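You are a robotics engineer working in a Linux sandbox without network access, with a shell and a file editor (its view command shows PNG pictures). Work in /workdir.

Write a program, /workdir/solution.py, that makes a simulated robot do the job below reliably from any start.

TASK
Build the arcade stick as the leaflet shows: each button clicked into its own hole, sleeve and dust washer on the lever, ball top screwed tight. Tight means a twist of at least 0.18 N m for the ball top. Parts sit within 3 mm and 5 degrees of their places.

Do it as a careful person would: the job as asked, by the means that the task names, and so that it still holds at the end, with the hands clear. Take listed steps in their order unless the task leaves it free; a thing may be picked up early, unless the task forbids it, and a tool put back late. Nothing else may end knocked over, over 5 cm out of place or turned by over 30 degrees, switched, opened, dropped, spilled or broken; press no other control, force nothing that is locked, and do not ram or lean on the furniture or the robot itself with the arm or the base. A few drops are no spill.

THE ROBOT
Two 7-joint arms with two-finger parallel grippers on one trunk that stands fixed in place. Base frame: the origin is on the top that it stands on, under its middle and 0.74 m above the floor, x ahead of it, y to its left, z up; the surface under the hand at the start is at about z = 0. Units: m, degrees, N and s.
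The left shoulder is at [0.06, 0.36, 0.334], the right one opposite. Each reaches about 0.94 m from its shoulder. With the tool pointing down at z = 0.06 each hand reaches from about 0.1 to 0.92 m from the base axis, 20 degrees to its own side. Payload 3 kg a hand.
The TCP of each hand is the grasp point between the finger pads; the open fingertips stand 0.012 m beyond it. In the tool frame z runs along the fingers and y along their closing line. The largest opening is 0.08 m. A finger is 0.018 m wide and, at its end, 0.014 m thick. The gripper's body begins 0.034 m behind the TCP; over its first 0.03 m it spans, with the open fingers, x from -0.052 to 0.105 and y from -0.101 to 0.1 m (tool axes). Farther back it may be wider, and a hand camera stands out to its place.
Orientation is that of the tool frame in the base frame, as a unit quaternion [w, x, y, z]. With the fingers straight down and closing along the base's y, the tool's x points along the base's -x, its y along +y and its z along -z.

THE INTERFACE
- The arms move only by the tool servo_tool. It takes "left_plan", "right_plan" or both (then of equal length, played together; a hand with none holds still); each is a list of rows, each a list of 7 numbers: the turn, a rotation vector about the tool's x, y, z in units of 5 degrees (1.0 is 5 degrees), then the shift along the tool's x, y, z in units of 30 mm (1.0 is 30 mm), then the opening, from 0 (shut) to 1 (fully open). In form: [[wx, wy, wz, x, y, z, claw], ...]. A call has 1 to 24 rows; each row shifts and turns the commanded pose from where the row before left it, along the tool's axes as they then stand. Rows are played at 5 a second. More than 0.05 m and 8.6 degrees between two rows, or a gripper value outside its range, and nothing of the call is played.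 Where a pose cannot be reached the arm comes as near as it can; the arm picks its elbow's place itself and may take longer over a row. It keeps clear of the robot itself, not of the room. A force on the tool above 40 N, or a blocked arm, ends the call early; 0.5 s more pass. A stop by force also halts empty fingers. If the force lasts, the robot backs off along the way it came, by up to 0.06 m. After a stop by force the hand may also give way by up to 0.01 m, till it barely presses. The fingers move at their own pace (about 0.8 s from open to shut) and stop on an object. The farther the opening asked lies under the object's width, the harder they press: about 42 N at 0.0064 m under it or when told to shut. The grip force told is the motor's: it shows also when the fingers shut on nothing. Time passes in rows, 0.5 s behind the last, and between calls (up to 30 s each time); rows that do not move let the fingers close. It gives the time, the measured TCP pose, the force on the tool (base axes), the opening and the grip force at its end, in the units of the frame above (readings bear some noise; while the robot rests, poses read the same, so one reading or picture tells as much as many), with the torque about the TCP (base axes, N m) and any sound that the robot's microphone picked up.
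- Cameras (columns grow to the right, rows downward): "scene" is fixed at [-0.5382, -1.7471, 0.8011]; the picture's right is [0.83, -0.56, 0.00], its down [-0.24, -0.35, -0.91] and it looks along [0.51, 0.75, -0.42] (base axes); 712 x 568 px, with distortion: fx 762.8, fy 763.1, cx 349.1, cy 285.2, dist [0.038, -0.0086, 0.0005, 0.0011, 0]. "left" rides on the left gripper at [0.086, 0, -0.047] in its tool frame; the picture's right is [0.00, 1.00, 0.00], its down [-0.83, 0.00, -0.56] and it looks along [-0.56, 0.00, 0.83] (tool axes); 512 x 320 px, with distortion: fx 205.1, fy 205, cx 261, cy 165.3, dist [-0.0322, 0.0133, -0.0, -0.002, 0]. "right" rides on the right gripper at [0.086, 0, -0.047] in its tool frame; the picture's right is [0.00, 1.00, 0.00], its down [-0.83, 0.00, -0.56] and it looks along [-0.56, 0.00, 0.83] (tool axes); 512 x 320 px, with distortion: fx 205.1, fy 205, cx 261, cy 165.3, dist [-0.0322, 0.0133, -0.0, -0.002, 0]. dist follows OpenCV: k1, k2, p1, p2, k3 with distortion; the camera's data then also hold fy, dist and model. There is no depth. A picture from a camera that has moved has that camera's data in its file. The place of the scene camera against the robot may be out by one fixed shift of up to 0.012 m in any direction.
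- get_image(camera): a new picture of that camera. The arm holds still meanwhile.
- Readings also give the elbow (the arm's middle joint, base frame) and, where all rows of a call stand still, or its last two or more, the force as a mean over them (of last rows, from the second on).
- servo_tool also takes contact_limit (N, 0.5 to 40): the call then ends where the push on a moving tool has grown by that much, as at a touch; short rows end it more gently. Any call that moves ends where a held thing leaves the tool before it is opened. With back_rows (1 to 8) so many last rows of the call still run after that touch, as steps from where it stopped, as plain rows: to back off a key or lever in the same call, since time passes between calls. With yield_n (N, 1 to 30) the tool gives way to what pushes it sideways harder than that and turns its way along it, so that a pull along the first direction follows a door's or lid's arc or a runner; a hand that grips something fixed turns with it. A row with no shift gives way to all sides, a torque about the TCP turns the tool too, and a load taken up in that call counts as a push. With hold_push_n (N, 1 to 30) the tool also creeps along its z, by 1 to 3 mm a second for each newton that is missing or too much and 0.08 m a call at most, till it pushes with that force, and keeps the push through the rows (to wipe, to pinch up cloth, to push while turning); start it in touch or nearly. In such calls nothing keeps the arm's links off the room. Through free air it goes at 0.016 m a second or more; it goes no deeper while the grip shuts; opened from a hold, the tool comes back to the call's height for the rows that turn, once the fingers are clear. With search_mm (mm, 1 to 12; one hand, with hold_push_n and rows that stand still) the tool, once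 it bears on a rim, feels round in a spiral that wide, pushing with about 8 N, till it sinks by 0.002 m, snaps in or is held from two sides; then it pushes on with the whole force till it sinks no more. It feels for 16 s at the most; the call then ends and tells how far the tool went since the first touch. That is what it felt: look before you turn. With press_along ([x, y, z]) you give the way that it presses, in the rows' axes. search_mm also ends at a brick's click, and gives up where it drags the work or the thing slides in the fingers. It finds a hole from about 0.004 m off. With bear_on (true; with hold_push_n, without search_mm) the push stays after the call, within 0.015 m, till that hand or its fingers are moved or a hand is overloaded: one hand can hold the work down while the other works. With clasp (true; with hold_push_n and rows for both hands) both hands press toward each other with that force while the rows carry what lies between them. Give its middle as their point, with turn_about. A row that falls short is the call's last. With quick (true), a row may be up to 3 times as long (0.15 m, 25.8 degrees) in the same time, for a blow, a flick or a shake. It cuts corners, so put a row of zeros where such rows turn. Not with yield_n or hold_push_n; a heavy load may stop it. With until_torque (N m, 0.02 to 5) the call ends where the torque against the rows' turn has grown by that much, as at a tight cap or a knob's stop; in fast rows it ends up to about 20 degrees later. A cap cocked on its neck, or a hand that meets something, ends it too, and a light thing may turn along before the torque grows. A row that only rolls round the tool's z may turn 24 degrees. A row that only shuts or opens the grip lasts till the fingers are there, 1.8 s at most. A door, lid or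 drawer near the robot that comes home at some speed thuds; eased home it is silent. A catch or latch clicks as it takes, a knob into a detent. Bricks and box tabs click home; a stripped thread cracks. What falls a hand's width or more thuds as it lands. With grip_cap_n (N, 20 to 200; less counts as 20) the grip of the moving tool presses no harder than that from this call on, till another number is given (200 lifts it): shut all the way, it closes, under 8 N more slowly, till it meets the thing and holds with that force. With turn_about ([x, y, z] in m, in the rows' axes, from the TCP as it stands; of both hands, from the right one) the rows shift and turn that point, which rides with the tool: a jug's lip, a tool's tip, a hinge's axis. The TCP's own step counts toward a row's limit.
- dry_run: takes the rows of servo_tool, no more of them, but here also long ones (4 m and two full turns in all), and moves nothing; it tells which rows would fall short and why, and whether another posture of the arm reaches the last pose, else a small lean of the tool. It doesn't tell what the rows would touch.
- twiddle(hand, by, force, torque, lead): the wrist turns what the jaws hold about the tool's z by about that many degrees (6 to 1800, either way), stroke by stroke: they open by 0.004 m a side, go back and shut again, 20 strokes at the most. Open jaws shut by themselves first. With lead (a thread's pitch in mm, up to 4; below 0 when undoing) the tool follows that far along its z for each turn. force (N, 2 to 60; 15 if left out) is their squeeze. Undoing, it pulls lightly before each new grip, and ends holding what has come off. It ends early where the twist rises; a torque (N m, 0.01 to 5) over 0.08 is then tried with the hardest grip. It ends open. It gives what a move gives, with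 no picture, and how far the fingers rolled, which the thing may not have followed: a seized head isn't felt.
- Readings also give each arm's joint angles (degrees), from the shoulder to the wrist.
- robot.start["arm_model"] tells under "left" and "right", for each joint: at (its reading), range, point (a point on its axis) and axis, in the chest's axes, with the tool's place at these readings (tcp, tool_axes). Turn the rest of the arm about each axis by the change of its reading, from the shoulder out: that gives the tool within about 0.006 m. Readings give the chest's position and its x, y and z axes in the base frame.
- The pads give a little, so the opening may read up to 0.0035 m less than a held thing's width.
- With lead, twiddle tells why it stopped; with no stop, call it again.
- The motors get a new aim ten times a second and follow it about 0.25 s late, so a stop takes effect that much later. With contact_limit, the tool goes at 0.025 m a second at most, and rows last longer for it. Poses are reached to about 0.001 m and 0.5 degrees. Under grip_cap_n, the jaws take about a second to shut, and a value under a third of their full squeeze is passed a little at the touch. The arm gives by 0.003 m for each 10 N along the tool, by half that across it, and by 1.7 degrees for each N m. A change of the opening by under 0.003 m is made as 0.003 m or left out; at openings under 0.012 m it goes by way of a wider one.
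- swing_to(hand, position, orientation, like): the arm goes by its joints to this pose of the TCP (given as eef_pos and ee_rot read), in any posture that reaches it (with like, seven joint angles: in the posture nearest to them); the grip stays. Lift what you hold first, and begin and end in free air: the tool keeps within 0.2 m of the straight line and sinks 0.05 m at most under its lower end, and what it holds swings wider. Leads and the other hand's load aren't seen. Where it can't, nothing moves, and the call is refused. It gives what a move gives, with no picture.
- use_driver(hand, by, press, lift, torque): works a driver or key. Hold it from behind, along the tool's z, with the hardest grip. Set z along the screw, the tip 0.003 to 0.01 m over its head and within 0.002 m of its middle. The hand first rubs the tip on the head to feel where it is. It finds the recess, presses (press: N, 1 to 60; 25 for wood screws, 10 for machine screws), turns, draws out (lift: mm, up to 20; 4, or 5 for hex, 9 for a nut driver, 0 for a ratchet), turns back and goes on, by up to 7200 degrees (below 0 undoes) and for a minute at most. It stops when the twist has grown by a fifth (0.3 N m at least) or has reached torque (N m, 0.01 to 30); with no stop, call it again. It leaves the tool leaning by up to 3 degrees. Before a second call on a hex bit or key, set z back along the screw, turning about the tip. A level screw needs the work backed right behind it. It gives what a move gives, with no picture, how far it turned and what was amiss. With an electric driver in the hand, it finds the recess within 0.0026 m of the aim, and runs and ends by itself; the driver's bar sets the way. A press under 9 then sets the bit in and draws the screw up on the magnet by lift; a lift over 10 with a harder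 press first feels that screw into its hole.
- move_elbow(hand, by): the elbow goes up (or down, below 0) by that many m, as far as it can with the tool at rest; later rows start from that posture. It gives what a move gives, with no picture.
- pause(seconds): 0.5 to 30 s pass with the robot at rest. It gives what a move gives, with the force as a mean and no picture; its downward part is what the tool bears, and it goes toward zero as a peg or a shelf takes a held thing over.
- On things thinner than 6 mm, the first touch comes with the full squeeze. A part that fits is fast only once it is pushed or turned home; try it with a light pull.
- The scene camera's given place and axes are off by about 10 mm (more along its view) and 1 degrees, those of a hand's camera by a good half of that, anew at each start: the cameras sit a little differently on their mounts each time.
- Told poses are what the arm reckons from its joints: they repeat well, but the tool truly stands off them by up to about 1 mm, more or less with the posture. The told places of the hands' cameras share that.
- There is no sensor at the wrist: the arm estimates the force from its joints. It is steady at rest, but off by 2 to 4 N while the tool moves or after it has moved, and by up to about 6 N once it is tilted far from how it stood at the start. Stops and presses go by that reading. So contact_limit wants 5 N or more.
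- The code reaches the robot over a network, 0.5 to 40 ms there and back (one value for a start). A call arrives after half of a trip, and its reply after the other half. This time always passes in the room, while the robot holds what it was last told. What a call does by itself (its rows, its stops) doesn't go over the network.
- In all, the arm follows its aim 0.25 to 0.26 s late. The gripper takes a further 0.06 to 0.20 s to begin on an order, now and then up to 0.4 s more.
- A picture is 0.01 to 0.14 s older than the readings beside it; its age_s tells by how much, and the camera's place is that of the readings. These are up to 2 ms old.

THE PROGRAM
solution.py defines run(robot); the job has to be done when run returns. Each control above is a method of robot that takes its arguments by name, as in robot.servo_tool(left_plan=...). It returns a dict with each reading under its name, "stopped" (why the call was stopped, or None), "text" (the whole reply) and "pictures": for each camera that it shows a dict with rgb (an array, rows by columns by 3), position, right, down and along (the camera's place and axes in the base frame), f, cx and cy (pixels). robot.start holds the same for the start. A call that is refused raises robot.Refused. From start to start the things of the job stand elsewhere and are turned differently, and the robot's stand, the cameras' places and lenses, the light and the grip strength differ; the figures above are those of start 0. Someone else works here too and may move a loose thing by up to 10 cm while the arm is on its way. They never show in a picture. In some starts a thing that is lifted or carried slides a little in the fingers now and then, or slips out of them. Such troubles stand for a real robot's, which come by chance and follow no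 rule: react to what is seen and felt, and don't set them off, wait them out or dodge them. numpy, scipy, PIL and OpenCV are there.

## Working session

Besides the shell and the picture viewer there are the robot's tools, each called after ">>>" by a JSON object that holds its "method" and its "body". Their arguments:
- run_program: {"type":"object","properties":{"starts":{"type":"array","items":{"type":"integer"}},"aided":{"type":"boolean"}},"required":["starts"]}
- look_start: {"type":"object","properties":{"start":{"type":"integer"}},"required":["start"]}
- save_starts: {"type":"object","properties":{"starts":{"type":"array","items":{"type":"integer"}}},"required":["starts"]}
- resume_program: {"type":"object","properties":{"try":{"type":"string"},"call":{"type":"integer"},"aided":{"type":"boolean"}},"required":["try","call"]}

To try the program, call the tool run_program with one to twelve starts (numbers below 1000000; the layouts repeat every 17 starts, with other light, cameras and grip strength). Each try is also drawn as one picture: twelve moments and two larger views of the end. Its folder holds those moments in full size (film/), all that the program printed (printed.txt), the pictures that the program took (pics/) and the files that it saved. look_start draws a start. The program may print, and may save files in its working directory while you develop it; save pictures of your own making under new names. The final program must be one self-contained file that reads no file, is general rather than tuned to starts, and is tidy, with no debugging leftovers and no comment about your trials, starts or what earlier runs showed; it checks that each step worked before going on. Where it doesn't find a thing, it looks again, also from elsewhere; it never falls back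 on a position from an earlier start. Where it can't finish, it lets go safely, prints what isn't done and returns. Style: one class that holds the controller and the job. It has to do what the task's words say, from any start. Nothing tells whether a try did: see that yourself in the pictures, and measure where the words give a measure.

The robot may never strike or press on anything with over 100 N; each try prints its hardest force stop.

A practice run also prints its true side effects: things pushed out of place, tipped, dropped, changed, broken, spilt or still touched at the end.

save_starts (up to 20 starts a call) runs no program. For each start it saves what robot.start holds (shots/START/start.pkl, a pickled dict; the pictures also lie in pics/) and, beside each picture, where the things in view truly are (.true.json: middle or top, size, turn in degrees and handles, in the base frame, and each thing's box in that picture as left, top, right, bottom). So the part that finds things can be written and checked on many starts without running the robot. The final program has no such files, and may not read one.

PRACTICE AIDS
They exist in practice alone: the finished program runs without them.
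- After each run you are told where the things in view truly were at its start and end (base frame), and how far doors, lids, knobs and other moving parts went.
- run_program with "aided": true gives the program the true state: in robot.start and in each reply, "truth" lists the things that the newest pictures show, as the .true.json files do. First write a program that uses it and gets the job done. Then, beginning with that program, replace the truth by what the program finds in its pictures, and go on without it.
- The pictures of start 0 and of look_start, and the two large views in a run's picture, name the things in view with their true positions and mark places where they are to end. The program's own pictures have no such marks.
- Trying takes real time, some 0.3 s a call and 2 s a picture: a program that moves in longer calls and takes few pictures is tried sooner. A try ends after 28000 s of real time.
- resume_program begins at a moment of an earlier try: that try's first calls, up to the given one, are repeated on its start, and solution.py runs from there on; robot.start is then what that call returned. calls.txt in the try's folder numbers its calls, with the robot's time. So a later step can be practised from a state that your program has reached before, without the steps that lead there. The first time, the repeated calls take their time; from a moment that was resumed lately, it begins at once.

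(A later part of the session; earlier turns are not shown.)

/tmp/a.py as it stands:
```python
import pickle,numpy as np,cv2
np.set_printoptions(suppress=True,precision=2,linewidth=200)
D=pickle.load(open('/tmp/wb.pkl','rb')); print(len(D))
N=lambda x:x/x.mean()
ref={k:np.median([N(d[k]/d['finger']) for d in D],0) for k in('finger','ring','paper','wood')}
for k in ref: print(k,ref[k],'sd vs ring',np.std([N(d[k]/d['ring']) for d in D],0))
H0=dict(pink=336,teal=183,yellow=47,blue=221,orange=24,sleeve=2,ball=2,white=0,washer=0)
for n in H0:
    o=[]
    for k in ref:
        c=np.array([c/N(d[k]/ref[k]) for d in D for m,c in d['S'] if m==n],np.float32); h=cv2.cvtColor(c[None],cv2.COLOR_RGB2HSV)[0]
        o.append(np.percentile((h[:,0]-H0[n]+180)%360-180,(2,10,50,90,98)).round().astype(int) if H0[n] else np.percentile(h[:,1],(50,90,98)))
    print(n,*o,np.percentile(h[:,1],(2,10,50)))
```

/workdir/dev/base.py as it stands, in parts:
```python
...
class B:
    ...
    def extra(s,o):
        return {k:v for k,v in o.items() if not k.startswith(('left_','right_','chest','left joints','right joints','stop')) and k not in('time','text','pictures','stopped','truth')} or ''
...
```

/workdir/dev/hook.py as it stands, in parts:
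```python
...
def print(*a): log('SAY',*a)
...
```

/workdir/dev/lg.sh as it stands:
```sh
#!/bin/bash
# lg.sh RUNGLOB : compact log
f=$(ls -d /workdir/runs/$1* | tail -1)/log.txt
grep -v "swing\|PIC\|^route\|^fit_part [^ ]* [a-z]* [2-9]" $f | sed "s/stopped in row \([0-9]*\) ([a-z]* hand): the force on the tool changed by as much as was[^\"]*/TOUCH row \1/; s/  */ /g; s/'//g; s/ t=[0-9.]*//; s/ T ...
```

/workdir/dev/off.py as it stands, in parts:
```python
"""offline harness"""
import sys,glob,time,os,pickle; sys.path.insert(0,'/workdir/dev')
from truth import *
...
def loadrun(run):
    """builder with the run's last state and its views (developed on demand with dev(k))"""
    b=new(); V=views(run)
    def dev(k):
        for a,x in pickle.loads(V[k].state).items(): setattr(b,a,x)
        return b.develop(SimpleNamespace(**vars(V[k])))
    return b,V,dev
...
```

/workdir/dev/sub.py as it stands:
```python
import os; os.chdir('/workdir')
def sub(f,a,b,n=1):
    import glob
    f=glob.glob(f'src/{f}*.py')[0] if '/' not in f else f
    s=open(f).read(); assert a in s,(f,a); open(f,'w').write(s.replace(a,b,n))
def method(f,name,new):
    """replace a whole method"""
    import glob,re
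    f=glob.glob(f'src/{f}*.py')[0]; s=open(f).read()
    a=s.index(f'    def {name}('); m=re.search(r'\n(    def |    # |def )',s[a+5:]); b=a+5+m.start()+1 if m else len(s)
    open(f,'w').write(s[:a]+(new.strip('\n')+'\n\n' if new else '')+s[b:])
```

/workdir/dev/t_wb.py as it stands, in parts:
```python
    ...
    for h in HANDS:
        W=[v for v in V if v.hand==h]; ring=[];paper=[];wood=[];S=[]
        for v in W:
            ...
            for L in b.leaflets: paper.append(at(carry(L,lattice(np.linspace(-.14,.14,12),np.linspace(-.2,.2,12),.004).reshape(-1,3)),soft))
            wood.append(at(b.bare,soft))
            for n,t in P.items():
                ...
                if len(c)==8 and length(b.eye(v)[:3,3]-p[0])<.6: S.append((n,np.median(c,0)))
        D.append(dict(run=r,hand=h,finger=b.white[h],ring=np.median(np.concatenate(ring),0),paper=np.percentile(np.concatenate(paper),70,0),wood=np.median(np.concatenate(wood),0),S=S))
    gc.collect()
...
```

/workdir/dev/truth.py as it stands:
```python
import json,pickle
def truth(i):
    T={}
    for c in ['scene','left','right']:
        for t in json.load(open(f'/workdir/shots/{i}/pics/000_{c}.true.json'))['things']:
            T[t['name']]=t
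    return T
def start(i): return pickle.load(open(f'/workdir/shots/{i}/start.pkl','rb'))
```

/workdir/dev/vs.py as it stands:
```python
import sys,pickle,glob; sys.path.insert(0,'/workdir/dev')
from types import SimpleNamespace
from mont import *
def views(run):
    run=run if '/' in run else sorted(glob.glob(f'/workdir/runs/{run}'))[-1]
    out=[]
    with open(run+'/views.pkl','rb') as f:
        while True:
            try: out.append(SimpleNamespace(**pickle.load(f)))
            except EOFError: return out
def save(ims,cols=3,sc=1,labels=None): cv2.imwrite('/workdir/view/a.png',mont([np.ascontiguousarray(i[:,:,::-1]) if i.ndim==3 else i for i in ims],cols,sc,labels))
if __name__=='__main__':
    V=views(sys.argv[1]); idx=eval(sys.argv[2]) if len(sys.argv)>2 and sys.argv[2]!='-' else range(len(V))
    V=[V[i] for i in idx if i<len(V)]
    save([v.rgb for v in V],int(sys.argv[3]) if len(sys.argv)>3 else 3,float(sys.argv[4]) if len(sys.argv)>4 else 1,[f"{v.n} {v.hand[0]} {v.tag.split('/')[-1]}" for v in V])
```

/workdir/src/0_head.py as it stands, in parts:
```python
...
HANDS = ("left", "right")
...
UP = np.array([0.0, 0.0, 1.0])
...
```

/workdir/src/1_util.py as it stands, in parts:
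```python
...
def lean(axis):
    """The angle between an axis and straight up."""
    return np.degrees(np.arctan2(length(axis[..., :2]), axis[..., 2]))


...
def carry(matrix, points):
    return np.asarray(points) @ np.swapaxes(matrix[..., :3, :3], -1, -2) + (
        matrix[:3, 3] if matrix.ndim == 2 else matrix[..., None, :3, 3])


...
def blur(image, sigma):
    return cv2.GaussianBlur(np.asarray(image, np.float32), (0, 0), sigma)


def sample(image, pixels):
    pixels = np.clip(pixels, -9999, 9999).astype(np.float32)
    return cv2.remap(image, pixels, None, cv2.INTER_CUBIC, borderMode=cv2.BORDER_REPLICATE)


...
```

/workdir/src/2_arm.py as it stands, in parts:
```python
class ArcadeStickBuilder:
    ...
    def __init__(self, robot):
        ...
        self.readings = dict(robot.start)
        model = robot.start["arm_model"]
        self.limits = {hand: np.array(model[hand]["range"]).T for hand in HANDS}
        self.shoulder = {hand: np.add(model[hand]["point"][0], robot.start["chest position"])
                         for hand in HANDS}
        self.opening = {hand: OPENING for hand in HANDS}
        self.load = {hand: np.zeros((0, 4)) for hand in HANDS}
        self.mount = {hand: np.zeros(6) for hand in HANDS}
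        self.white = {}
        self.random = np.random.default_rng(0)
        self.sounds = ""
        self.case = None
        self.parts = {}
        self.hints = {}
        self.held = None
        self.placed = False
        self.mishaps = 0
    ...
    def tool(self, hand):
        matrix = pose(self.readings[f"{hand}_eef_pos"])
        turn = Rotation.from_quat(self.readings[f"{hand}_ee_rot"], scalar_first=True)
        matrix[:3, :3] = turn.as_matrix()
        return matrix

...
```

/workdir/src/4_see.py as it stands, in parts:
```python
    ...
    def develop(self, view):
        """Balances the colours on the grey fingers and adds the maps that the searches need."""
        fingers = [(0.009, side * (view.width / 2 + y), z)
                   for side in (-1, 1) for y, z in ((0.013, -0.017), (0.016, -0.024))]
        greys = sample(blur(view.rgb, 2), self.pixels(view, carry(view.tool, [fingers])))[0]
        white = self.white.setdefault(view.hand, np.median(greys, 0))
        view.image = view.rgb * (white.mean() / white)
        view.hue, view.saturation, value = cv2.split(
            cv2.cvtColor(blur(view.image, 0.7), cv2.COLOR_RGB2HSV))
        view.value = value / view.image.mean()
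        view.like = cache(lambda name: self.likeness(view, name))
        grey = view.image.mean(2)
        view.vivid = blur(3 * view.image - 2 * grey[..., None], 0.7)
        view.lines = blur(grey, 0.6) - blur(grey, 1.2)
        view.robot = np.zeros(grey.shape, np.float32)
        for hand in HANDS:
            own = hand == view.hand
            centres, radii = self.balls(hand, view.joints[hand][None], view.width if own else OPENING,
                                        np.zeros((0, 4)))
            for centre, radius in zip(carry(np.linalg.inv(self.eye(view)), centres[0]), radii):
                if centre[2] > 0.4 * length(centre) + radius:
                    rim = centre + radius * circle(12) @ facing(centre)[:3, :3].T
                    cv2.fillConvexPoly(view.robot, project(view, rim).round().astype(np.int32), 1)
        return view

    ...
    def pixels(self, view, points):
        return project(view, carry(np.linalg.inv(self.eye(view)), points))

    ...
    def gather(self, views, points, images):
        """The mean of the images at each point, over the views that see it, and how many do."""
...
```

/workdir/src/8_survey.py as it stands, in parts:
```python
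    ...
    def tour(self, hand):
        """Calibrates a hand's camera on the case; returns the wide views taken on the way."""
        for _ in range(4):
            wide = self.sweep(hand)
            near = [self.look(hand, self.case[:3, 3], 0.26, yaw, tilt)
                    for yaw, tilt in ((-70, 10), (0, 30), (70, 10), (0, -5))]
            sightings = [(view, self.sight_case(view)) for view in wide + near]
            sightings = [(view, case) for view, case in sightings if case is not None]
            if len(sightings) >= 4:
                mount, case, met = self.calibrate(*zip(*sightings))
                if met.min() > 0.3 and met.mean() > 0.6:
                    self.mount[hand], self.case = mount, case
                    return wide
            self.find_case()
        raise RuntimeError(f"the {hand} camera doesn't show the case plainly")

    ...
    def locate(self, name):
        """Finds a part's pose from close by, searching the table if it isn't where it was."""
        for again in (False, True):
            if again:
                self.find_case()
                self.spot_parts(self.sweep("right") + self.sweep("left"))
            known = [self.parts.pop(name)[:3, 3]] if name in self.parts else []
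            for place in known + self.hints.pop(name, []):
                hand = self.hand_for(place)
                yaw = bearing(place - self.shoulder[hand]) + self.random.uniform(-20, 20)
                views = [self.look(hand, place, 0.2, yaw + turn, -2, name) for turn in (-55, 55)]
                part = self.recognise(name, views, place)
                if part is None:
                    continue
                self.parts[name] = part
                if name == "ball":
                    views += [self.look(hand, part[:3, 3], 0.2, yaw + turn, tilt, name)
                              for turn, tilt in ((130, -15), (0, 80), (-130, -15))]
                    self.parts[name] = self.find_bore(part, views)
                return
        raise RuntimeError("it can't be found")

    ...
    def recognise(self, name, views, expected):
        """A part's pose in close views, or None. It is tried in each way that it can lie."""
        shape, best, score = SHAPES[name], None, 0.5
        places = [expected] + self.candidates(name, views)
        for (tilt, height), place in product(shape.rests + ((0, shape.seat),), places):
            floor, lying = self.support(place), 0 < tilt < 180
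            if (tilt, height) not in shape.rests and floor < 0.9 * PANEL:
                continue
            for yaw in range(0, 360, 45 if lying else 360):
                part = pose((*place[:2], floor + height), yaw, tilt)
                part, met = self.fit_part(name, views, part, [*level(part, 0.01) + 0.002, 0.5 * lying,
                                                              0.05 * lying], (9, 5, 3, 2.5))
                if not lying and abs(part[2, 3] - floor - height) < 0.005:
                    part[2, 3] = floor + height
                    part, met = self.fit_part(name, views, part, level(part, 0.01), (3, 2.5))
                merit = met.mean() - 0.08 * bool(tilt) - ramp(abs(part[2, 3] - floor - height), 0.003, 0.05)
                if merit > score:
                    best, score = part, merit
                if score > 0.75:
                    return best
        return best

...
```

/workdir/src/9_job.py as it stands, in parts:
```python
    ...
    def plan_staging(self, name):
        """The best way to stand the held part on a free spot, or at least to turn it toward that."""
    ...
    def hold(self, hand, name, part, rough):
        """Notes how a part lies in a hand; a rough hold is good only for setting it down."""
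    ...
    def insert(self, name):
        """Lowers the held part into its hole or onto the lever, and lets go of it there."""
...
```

```bash
cd /workdir && python3 - <<'E'
import sys; sys.path.insert(0,'/workdir/dev')
from sub import *
sub('dev/t_wb.py','wood=[];S=[]','wood=[];S=[];fg=[];wp=[]')
sub('dev/t_wb.py',"            wood.append(","""            fingers = [(0.009, side * (v.width / 2 + y), z) for side in (-1, 1) for y, z in ((0.013, -0.017), (0.016, -0.024))]
            fg.append(sample(blur(v.rgb, 2), b.pixels(v, carry(v.tool, [fingers])))[0]); wp.append(blur(rgb,2)[::4,::4].reshape(-1,3))
            wood.append(""")
sub('dev/t_wb.py',"        D.append(dict(","        wp=np.concatenate(wp); m=wp.min(1); br=wp[(m>np.percentile(m,97))]\n        D.append(dict(allf=np.concatenate(fg).mean(0),fg=np.array(fg),patch=br.mean(0),")
E
python3 dev/t_wb.py; sed -i "s/('finger','ring','paper','wood')/('finger','allf','patch','paper')/; s/d\['ring'\]/d['paper']/" /tmp/a.py; cat >> /tmp/a.py <<'E'
for d in D:
    e={k:N(d[k]/ref[k]/d['paper']*ref['paper']) for k in('finger','allf','patch')}
    if max(abs(x-1).max() for x in e.values())>.04: print(d['run'],d['hand'],*e.values(),d['paper'],d['patch'])
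print([d['fg'].round().astype(int)[:3] for d in D if d['run']=='025_start213' and d['hand']=='left'])
E
python3 /tmp/a.py
```

```text
48
finger [1. 1. 1.] sd vs ring [0.02 0.   0.02]
allf [1.01 1.   0.99] sd vs ring [0.01 0.   0.01]
patch [1.02 1.   0.98] sd vs ring [0.01 0.   0.01]
paper [1.04 1.   0.96] sd vs ring [0. 0. 0.]
pink [-5 -3  2  4  5] [-5  0  2  4  5] [-3 -1  1  5  6] [-1  1  2  4  4] [0.35 0.37 0.4 ]
teal [-8 -4 -2  2  8] [-4 -4 -2 -1  0] [-8 -6 -2  0  2] [-4 -3 -2 -1 -1] [0.41 0.47 0.54]
yellow [-3 -2 -1  1  4] [-3 -2 -1  1  4] [-3 -2 -1  1  3] [-3 -2 -1  1  3] [0.58 0.65 0.71]
blue [-4 -2 -1  0  2] [-3 -2 -1  0  1] [-3 -2 -1  0  1] [-3 -2 -1  0  1] [0.52 0.55 0.61]
orange [-1  0  1  3  4] [-1  0  1  3  4] [-1  0  1  3  4] [-1  0  1  3  4] [0.61 0.66 0.72]
sleeve [-1  1  4  6  8] [1 2 4 6 8] [0 1 4 7 8] [1 2 4 6 8] [0.35 0.48 0.64]
ball [-2  1  2  2  3] [1 1 2 2 2] [1 1 1 2 3] [1 1 2 2 2] [0.69 0.7  0.71]
white [0.05 0.06 0.12] [0.05 0.06 0.07] [0.04 0.07 0.09] [0.05 0.06 0.07] [0.02 0.03 0.05]
washer [0.02 0.05 0.16] [0.02 0.04 0.06] [0.03 0.06 0.08] [0.02 0.04 0.05] [0.   0.01 0.02]
025_start213 left [1.1  1.01 0.89] [0.99 1.   1.01] [1. 1. 1.] [210.28 204.52 191.01] [239.72 235.1  225.54]
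[array([[[181, 181, 176],
        [220, 223, 222],
        [174, 175, 172],
        [186, 190, 188]],

       [[167, 168, 163],
        [166, 168, 166],
        [150, 153, 149],
        [149, 152, 150]],

       [[167, 168, 163],
        [220, 220, 216],
        [187, 189, 186],
        [226, 226, 220]]])]
```

```bash
cd /workdir && cat > /tmp/ed.py <<'E'
import sys; sys.path.insert(0,'/workdir/dev')
from sub import *
sub('4_','''        white = self.white.setdefault(view.hand, np.median(greys, 0))
''','''        white = self.white[view.hand] = self.white[view.hand] + greys.sum(0) * (self.held is None)
''')
sub('2_','self.white = {}','self.white = {hand: np.ones(3) for hand in HANDS}')
sub('8_','                    return wide\n','                    return [self.develop(view) for view in wide]\n')
sub('8_','''                if part is None:
                    continue
''','''                if part is None or lean(part[:3, 2]) > 15 and not (again or self.mishaps):
                    continue
''')
sub('8_','''                if merit > score:
''','''                if name == "sleeve" and lying:
                    # A plug looks the same, but a lead of its colour runs on from one end.
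                    merit -= self.gather(views, carry(part, [[-0.026 * UP, 0.026 * UP]]),
                                         [view.like(name) for view in views])[0].max() ** 2 / 2
                if merit > score:
''')
E
python3 /tmp/ed.py; dev/lg.sh 025_start204 165 | sed -n '/===== ball/,/===== with/p' | grep -v "^fit_case" | head -42
```

```text
===== ball call 479 pic 95 t 739.6
recognise ball (([ 0.4222, -0.2257, 0.0247]), ([ 0., -0., 1.])) TRUE [0.422, -0.226, 0.027] tilt 0
find_bore 0.07859851202486334 [ 0. -0. 1.] 8.517309012643951e-11 TRUE [0.422, -0.226, 0.027] tilt 0
plan_taking left roll 0 2.2 yaw -156 tilt -0 [ 54. 43. 5. 93. -5. 44. -95.]
 #494 servo l n2 [0.4097 0.3595 0.5484] w 0.0478 F [ 0.5 0.6 -0.9] 
fit_part ball 1 [ 0.4191 -0.2268 0.0247] d [-3. -1.1 0. ] lean 0 met [0.92] TRUE [0.422, -0.226, 0.027] tilt 0
 #502 servo l n14 [ 0.4192 -0.2268 0.0278] w 0.0478 F [-1.5 0.4 2. ] cl9 
 #503 servo l n1 [ 0.4193 -0.2267 0.0291] w 0.0478 F [-1.9 -0.2 1.6] 
 #504 servo l n2 [ 0.4193 -0.2266 0.0289] w 0.033 F [-1.9 -0.2 1.5] 
 #505 servo l n8 [ 0.4188 -0.2267 0.0782] w 0.033 F [ 1.1 -1.5 -1.5] 
check_hold ball True held [-0.2 0. 4.2] fit [ 0.6 -0.4 2.4] 0.92 slant 0 true [ 2.2 -0. 2.2] 0 w 0.033 grip 39.8
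 #510 servo l n4 [ 0.3671 -0.3721 0.1147] w 0.033 F [ 0. -1.6 0.6] 
 #511 servo l n7 [ 0.3678 -0.3719 0.1063] w 0.033 F [-1. -0.9 4.1] cl7 
 #512 servo l n10 [ 0.3679 -0.3722 0.1063] w 0.033 F [-1.2 -0.8 5.4] {hold_push_n: 5} 
 #513 servo l n4 [ 0.368 -0.371 0.1081] w 0.033 F [ 0.7 -2.5 -0.2] 
 #514 servo l n3 [ 0.3679 -0.3714 0.1063] w 0.033 F [ 0.7 -1.3 2.1] 
 #515 servo l n2 [ 0.368 -0.3712 0.1053] w 0.046 F [ 0.6 -1.4 0.7] 
 #516 servo l n5 [ 0.3679 -0.3712 0.1454] w 0.046 F [-1. -0.1 -1.7] 
 #517 servo r n2 [ 0.3629 -0.5354 0.549 ] w 0.046 F [-1.1 -1.2 -0.3] 
 #524 servo r n7 [ 0.369 -0.3717 0.1052] w 0.046 F [-0.2 0.8 -0.4] cl9 
 #525 servo r n2 [ 0.3692 -0.3714 0.1048] w 0.0 F [-0.8 0.3 -0.5] 
 #526 servo r n2 [ 0.3692 -0.3714 0.1048] w 0.046 F [-0.8 0.3 -0.7] 
SAY ball: it has left the lever
 #527 servo r n9 [ 0.3687 -0.3712 0.1403] w 0.046 F [ 0.5 -0.5 -0.5] cl12 
recognise ball None TRUE [0.466, -0.511, 0.032] tilt 105
recognise ball None TRUE [0.466, -0.511, 0.032] tilt 105
recognise ball None TRUE [0.466, -0.511, 0.032] tilt 105
recognise ball None TRUE [0.466, -0.511, 0.032] tilt 105
recognise ball None TRUE [0.466, -0.511, 0.032] tilt 105
SAY ball: it cant be found
recognise ball None TRUE [0.466, -0.511, 0.032] tilt 105
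recognise ball None TRUE [0.466, -0.511, 0.032] tilt 105
recognise ball (([ 0.4652, -0.5126, 0.0281]), ([-0., -0., 1.])) TRUE [0.466, -0.511, 0.032] tilt 105
find_bore 0.3195165761980541 [-0.7623 0.5021 -0.4084] 114.10712462799025 TRUE [0.466, -0.511, 0.032] tilt 105
plan_taking left rough roll 0 inf yaw -213 tilt -0 [0. 0. 0. 0. 0. 0. 0.]
SAY ball: no arm can get there
recognise ball None TRUE [0.466, -0.511, 0.032] tilt 105
recognise ball None TRUE [0.466, -0.511, 0.032] tilt 105
recognise ball None TRUE [0.466, -0.511, 0.032] tilt 105
recognise ball (([ 0.4642, -0.5118, 0.0228]), ([ 0., -0., 1.])) TRUE [0.466, -0.511, 0.032] tilt 105
find_bore 0.3520157335083132 [ 0.895 -0.1011 -0.4343] 115.7435796271859 TRUE [0.466, -0.511, 0.032] tilt 105
plan_taking left rough roll 0 inf yaw -6 tilt -0 [0. 0. 0. 0. 0. 0. 0.]
```

```bash
cd /workdir && dev/lg.sh 025_start204 130 | sed -n '/===== washer/,/===== ball/p' | grep -v "^fit_case" | grep -B4 -A1 "slipped\|isnt seen\|no arm" | cut -c1-130;  dev/lg.sh 025_start204 130 | sed -n '/===== washer/,/===== ball/p' | grep ^recog; echo; dev/lg.sh 025_start208 150 | sed -n '/===== ball/,/===== with/p' | grep "^recog\|^find_bore\|^plan_t\|SAY\|cl5" | head -24
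```

```text
 #343 servo l n20 [ 0.3672 -0.3661 0.0912] w 0.0343 F [-0.7 0.6 2.1] cl7 {stopped: "TOUCH row 13"
SAY washer: it doesnt go in
 #344 servo l n9 [ 0.367 -0.3648 0.1265] w 0.0343 F [-0.3 -1.2 -2.6] cl12 
 #345 pause r n0 [ 0.3628 -0.5352 0.549 ] w 0.0 F [-0.2 -1.7 1.3] {seconds: 1} 
SAY washer: it has slipped from the fingers
 #348 servo l n9 [ 0.2228 -0.1897 0.1303] w 0.0 F [-1. 0.5 1.1] cl12 
--
 #378 servo l n3 [ 0.3628 -0.365 0.1033] w 0.034 F [-1.9 -1.2 -0.6] 
 #379 servo l n1 [ 0.3634 -0.367 0.104 ] w 0.034 F [-0.3 0.1 0.3] 
 #380 servo l n1 [ 0.3628 -0.3664 0.1037] w 0.034 F [-0.1 -2. 0.5] 
 #381 servo l n21 [ 0.3628 -0.3664 0.1018] w 0.034 F [-1.2 -1.8 2.6] cl7 {stopped: "TOUCH row 3"
SAY washer: it has slipped from the fingers
 #383 servo l n9 [ 0.3685 -0.3678 0.1386] w 0.0 F [ 0.1 -0.9 -1.2] cl12 
--
 #397 servo r n11 [ 0.3666 -0.366 0.0698] w 0.02 F [-1.5 -1.6 0.8] cl7 
 #398 servo r n16 [ 0.3676 -0.3669 0.0664] w 0.02 F [ 0.4 -0.9 2. ] cl6 {stopped: "TOUCH row 6"
 #399 servo r n5 [ 0.3669 -0.3662 0.1112] w 0.02 F [-0.4 -0.7 -0.3] 
fit_part washer 1 [ 0.3674 -0.3671 0.0538] d [ 0.1 -0. 0.7] lean 0 met [0.21] TRUE [0.367, -0.367, 0.053] tilt 0
SAY washer: it isnt seen in its place
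 #401 servo r n9 [ 0.3662 -0.3664 0.146 ] w 0.02 F [ 0. -0.9 -0.4] cl12 
--
recognise washer None TRUE [0.368, -0.372, 0.053] tilt 0
recognise washer None TRUE [0.368, -0.372, 0.053] tilt 0
recognise washer (([ 0.4874, -0.3197, 0.013 ]), ([0., 0., 1.])) TRUE [0.368, -0.372, 0.053] tilt 0
plan_taking left rough roll -0 inf yaw 86 tilt -0 [0. 0. 0. 0. 0. 0. 0.]
SAY washer: no arm can get there
recognise washer (([ 0.3686, -0.3715, 0.0534]), ([0., 0., 1.])) TRUE [0.368, -0.372, 0.053] tilt 0
recognise washer (([ 0.3297, -0.2269, 0.023 ]), ([-0., 0., 1.])) TRUE [0.33, -0.227, 0.023] tilt 0
recognise washer (([ 0.1693, -0.0391, 0.0025]), ([ 0., -0., 1.])) TRUE [0.17, -0.039, 0.001] tilt 0
recognise washer (([ 0.2174, -0.1848, 0.0049]), ([0., 0., 1.])) TRUE [0.218, -0.185, 0.001] tilt 0
recognise washer (([ 0.3672, -0.367 , 0.0534]), ([-0., -0., 1.])) TRUE [0.367, -0.367, 0.053] tilt 0
recognise washer (([ 0.365 , -0.3741, 0.0654]), ([-0., -0., 1.])) TRUE [0.367, -0.367, 0.053] tilt 0
recognise washer None TRUE [0.368, -0.372, 0.053] tilt 0
recognise washer None TRUE [0.368, -0.372, 0.053] tilt 0
recognise washer None TRUE [0.368, -0.372, 0.053] tilt 0
recognise washer None TRUE [0.368, -0.372, 0.053] tilt 0
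recognise washer (([ 0.4874, -0.3197, 0.013 ]), ([0., 0., 1.])) TRUE [0.368, -0.372, 0.053] tilt 0
recognise washer (([ 0.3686, -0.3715, 0.0534]), ([0., 0., 1.])) TRUE [0.368, -0.372, 0.053] tilt 0

recognise ball (([0.1546, 0.1661, 0.0165]), ([-0., -0., 1.])) TRUE [0.156, 0.165, 0.017] tilt 112
find_bore 0.29881888791831285 [ 0.6108 0.6816 -0.403 ] 113.76514531205612 TRUE [0.156, 0.165, 0.017] tilt 112
plan_taking right rough roll 0 32.9 yaw 38 tilt 54 [62. 53. 10. 83. 18. 92. 25.]
 #395 servo r n16 [ 0.1401 -0.0395 0.0225] w 0.0333 F [-2.3 -0.1 0.4] cl5 {stopped: "TOUCH row 13"
recognise ball (([ 0.1292, -0.0361, 0.0165]), ([-0., 0., 1.])) TRUE [0.13, -0.037, 0.018] tilt 62
find_bore 0.17972183675419667 [-0. 0. 1.] 2.3739056326697455e-10 TRUE [0.13, -0.037, 0.018] tilt 62
plan_taking left roll 0 0.6 yaw -219 tilt -0 [ 69. 11. 9. 155. -7. 14. -134.]
SAY ball: it doesnt go in
 #434 servo l n16 [ 0.1406 -0.0405 0.0211] w 0.0333 F [-0.1 1.2 0.3] cl5 {stopped: "TOUCH row 12"
recognise ball (([ 0.1417, -0.0408, 0.0165]), ([0., 0., 1.])) TRUE [0.141, -0.041, 0.017] tilt 62
find_bore 0.14919896598165316 [0. 0. 1.] 4.600753195871185e-11 TRUE [0.141, -0.041, 0.017] tilt 62
plan_taking right roll 0 1.0 yaw 25 tilt -0 [ 70. 3. 5. 168. -2. 9. 52.]
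SAY ball: it doesnt go in
 #473 servo r n16 [0.1405 0.0208 0.0197] w 0.0336 F [-0.8 -0.1 3. ] cl5 {stopped: "TOUCH row 12"
recognise ball (([0.1417, 0.0219, 0.0165]), ([0., 0., 1.])) TRUE [0.141, 0.022, 0.017] tilt 62
find_bore 0.11546014669849095 [ 0.7319 -0.6814 0. ] 90.0 TRUE [0.141, 0.022, 0.017] tilt 62
plan_taking left rough roll 0 25.7 yaw -43 tilt 34 [ 60. 17. 9. 141. 15. 54. 14.]
 #500 servo l n15 [ 0.1415 -0.0701 0.0211] w 0.0333 F [2.2 0.9 1. ] cl5 {stopped: "TOUCH row 12"
recognise ball (([ 0.1376, -0.0681, 0.0165]), ([-0., -0., 1.])) TRUE [0.136, -0.067, 0.018] tilt 86
find_bore 0.5148057251787256 [-0.9954 0.0927 -0.0232] 91.32778104895885 TRUE [0.136, -0.067, 0.018] tilt 86
plan_taking left rough roll 0 30.3 yaw -185 tilt 18 [ 88. 14. -7. 147. -50. 21. -57.]
 #529 servo l n16 [ 0.1402 -0.0109 0.0206] w 0.033 F [0.6 1. 1.5] cl5 {stopped: "TOUCH row 15"
recognise ball (([0.1389, 0.0017, 0.0165]), ([0., 0., 1.])) TRUE [0.137, 0.002, 0.018] tilt 62
find_bore 0.15469610911278478 [0. 0. 1.] 2.0666969353315124e-10 TRUE [0.137, 0.002, 0.018] tilt 62
```

```bash
cd /workdir && grep -A22 "^plan_taking.*32.9 yaw 38" runs/025_start208/log.txt | grep -v "^fit_part\|^route" | sed 's/ T \[[^]]*\]//; s/  */ /g' | cut -c1-150; grep -A16 "^plan_taking.*30.3 yaw -185" runs/025_start208/log.txt | grep -v "^fit_part\|^route" | sed 's/ T \[[^]]*\]//; s/  */ /g' | cut -c1-150; grep "^ *39[2-5]" runs/025_start208/calls.txt | cut -c1-200
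```

```text
plan_taking [2.6s] right rough roll 0 32.9 yaw 38 tilt 54 [62. 53. 10. 83. 18. 92. 25.]
 #381 t=559.1 servo r n2 [0.1733 0.1578 0.1428] w 0.048 F [-0.1 0.3 1.6] 
 #382 t=560.2 swing r n0 [0.1447 0.1057 0.1524] w 0.048 F [-0.2 1.7 -0.6] ('dq 0', [67.0, 6.0, 10.0, 141.0, 26.0, 36.0, 75.0]) 
 #383 t=562.2 swing r n0 [0.1528 0.0433 0.1629] w 0.048 F [-0.4 0.2 1.1] ('dq 1', [58.0, 24.0, 9.0, 117.0, 19.0, 93.0, 33.0]) 
 #384 t=563.9 swing r n0 [0.1731 0.1805 0.0589] w 0.048 F [3. 0.7 2.2] ('dq 1', [61.0, 53.0, 10.0, 82.0, 18.0, 93.0, 26.0]) 
 #386 PIC 69 right /_inst2/persist/advance/take
 #387 t=567.2 servo r n14 [0.1571 0.1679 0.0182] w 0.048 F [1.3 0. 1.8] {'contact_limit': 9} 
 #388 t=568.0 servo r n1 [0.1579 0.1674 0.0196] w 0.048 F [1.3 0.3 0.8] 
 #389 t=569.3 servo r n2 [0.1575 0.1674 0.0195] w 0.0333 F [2.1 0.1 0.1] 
 #390 t=571.4 servo r n8 [0.174 0.1794 0.0586] w 0.0333 F [ 1.4 0. -0.2] 
 #391 t=572.8 swing r n0 [0.2369 0.1159 0.1712] w 0.0333 F [ 1.5 0.9 -1.1] ('dq 0', [53.0, 36.0, 10.0, 94.0, 15.0, 100.0, 21.0]) 
 #392 t=575.3 swing r n0 [ 0.1397 -0.0398 0.0726] w 0.0333 F [0.8 1.4 0.7] ('dq 4', [61.0, 5.0, 14.0, 161.0, 20.0, 27.0, 25.0]) 
 #394 t=578.0 servo r n11 [ 0.1402 -0.0394 0.0305] w 0.0333 F [-1. -0.4 1.4] {'contact_limit': 7} 
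 #395 t=581.2 servo r n16 [ 0.1401 -0.0395 0.0225] w 0.0333 F [-2.3 -0.1 0.4] {'contact_limit': 5} {'stopped': "stopped in row 13 (right hand): the fo
 #396 t=582.3 servo r n2 [ 0.1401 -0.0396 0.0225] w 0.0465 F [-2.4 -0.2 -0.1] 
 #397 t=583.8 servo r n5 [ 0.1403 -0.0397 0.0623] w 0.0465 F [-1.1 -0.3 0. ] 
 #398 t=585.3 swing r n0 [ 0.1799 -0.0133 0.1346] w 0.0465 F [0.2 1.4 1. ] ('dq 2', [58.0, 4.0, 7.0, 145.0, 17.0, 56.0, 19.0]) 
 #399 PIC 70 right inst2/persist/advance/locate
 #400 t=588.3 swing r n0 [ 0.154 -0.05 0.1436] w 0.0465 F [-2. -0.6 0.9] ('dq 2', [67.0, -16.0, 7.0, 170.0, 9.0, 25.0, -78.0]) 
 #401 PIC 71 right inst2/persist/advance/locate
plan_taking [2.2s] left rough roll 0 30.3 yaw -185 tilt 18 [ 88. 14. -7. 147. -50. 21. -57.]
 #517 t=821.3 servo l n2 [ 0.1798 -0.0852 0.1363] w 0.0462 F [ 1.7 -2.1 2. ] 
 #518 t=824.0 swing l n0 [ 0.1284 -0.0676 0.0688] w 0.0462 F [ 0.7 1.2 -1.7] ('dq 3', [85.0, 15.0, -4.0, 147.0, -51.0, 22.0, -56.0]) 
 #520 PIC 95 left /_inst2/persist/advance/take
 #521 t=827.3 servo l n14 [ 0.1353 -0.0674 0.0201] w 0.0462 F [ 1. 0. -0.1] {'contact_limit': 9} 
 #522 t=828.0 servo l n1 [ 0.1353 -0.0673 0.0202] w 0.0462 F [ 0.9 0. -0.1] 
 #523 t=829.3 servo l n2 [ 0.1355 -0.067 0.0201] w 0.033 F [1.5 0.1 0.3] 
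 #524 t=831.4 servo l n8 [ 0.1287 -0.0667 0.0694] w 0.033 F [-0.6 0.5 -0.6] 
 #525 t=833.4 swing l n0 [ 0.1394 -0.0108 0.1163] w 0.033 F [ 0.5 -0.1 -0.9] ('dq 5', [74.0, -1.0, 4.0, 160.0, -4.0, 22.0, -68.0]) 
 #526 t=834.4 swing l n0 [ 0.1393 -0.0108 0.0713] w 0.033 F [ 1.8 1.6 -0.1] ('dq 2', [73.0, 8.0, 3.0, 159.0, -10.0, 14.0, -64.0]) 
 #528 t=837.1 servo l n11 [ 0.1397 -0.0102 0.0296] w 0.033 F [0. 1.4 1.2] {'contact_limit': 7} 
 #529 t=840.6 servo l n16 [ 0.1402 -0.0109 0.0206] w 0.033 F [0.6 1. 1.5] {'contact_limit': 5} {'stopped': "stopped in row 15 (left hand): the force o
 #530 t=841.8 servo l n2 [ 0.1403 -0.0109 0.0205] w 0.0462 F [0.6 1.1 0.2] 
 #531 t=843.1 servo l n4 [ 0.1397 -0.01 0.0606] w 0.0462 F [ 0.5 1.4 -0.8] 
 #532 t=844.4 swing l n0 [0.1498 0.0035 0.1428] w 0.0462 F [1.3 1.9 0. ] ('dq 0', [69.0, -8.0, 7.0, 163.0, 6.0, 24.0, -52.0]) 
392 575.3 s swing_to
393 575.3 s dry_run
394 578.0 s servo_tool
395 581.2 s servo_tool
```

```bash
cd /workdir && cat > /tmp/a.py <<'E'
import sys; sys.path.insert(0,'/workdir/dev')
from off import *
b,V,dev=loadrun('025_start208'); v=dev(69); print(len(b.bare))
b.readings['right_eef_pos']=[.1575,.1674,.0195]; b.readings['right_ee_rot']=Rotation.from_matrix(v.tool[:3,:3]).as_quat(scalar_first=True); b.readings['right_gripper_width']=.0333
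b.hold('right','ball',b.parts.pop('ball'),True); print(lean(-b.held.part[:3,2]))
ch=b.choose
def choose(h,ways,n,o,extra):
    ways=np.array(ways); print(ways[:96:12,1,:2,3].tolist().__len__(),ways[:96:12,1,:2,3].ravel(),extra[:96:12])
    for k in range(0,len(ways),96): print(lean(-ways[k,1,:3,2]).round(),ways[k,1,2,3].round(4),extra[k].round(1),ch(h,ways[k:k+96],n,o,extra[k:k+96]).cost)
    return ch(h,ways,n,o,extra)
b.choose=choose; print(b.plan_staging('ball').cost)
E
python3 /tmp/a.py; python3 dev/t_map.py 025_start208
```

```text
198
59.92352146444453
8 [ 0.14 -0.01  0.14 -0.04  0.14 -0.07  0.14 -0.1   0.17 -0.04  0.17 -0.01  0.17 -0.07  0.14  0.02] [23.91 23.98 24.16 24.44 24.47 24.5  24.53 24.66]
155.0 0.016 23.9 inf
135.0 0.016 18.9 inf
70.0 0.0182 2.7 inf
65.0 0.0182 1.4 inf
60.0 0.0181 0.2 inf
55.0 0.0189 1.4 inf
50.0 0.0195 2.7 inf
15.0 0.0218 18.9 19.651129758615173
35.0 0.0213 23.9 26.023526632714315
19.651129758615173
{'arcade stick case': ([0.33, -0.109, 0.044], [0.28, 0.17, 0.088]), 'arcade stick leaflet': ([0.574, -0.062, 0.133], [0.42, 0.193, 0.265]), 'peg block': ([0.268, 0.125, 0.014], [0.06, 0.19, 0.027])}
```

View /workdir/view/a.png

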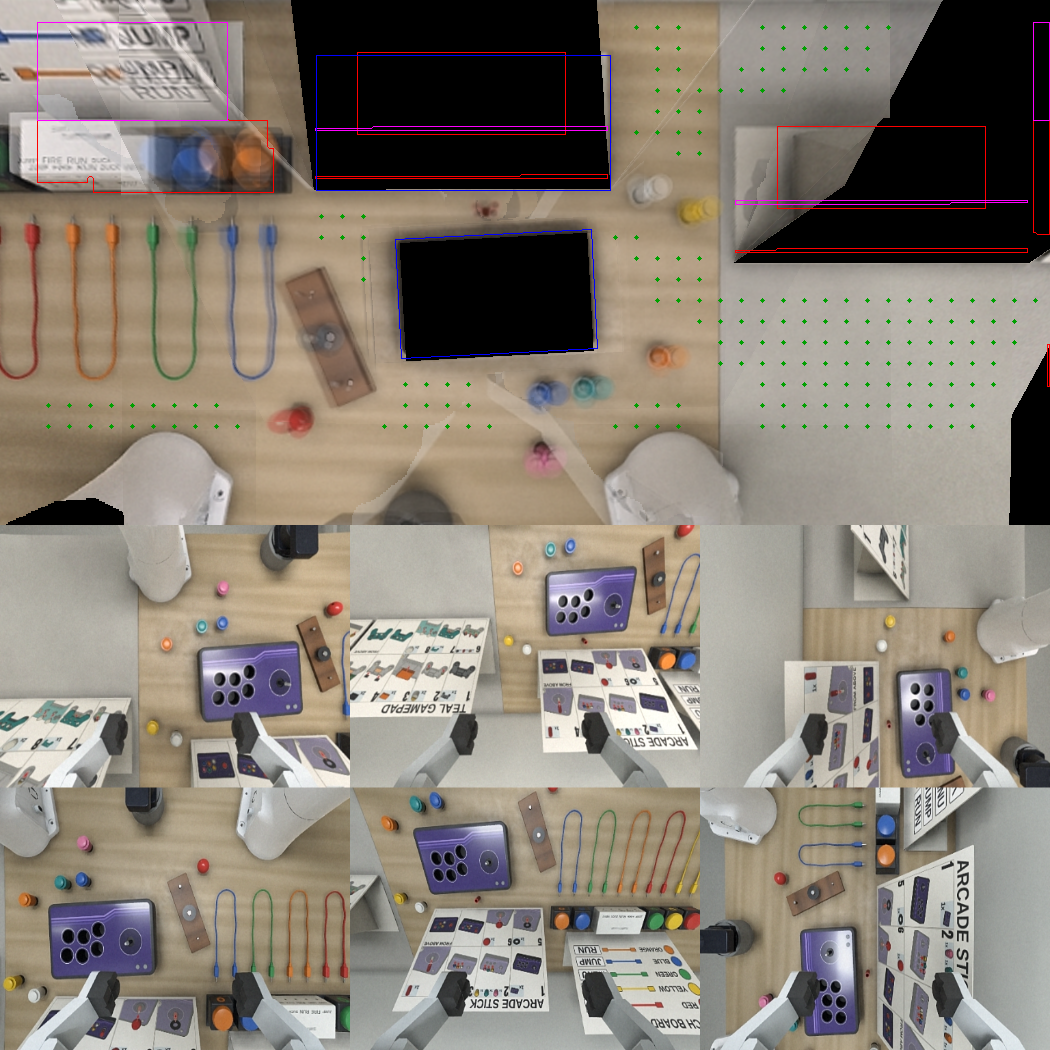

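```bash
cd /workdir && wc -l src/*.py && ls dev
```

```text
  126 src/0_head.py
  133 src/1_util.py
  230 src/2_arm.py
   94 src/3_move.py
  149 src/4_see.py
   69 src/5_case.py
   83 src/6_room.py
   84 src/7_parts.py
  142 src/8_survey.py
  380 src/9_job.py
 1490 total
ba0.py
base.py
bench.py
build.sh
cal
cal2.pkl
cam.py
data.py
e1.py
e10.py
e2.py
e20.py
e21.py
e3.py
e4.py
e5.py
e6.py
e7.py
e8.py
e9.py
hook.py
kin.py
lay.py
lg.sh
mock.py
mont.py
off.py
ov.sh
probe.pkl
prof.py
reach.py
rid.py
show.py
smoke.py
sph.py
st.py
state.py
sub.py
t_cal.py
t_case.py
t_cc.py
t_col.py
t_corner.py
t_edge.py
t_fit.py
t_gen.py
t_held.py
t_leaf.py
t_list.py
t_map.py
t_opt.py
t_opt2.py
t_pad.py
t_pad2.py
t_probe.py
t_probe2.py
t_probe3.py
t_probe4.py
t_rec.py
t_rig.py
t_room.py
t_tmp.py
t_wb.py
t_why.py
truth.py
vs.py
```

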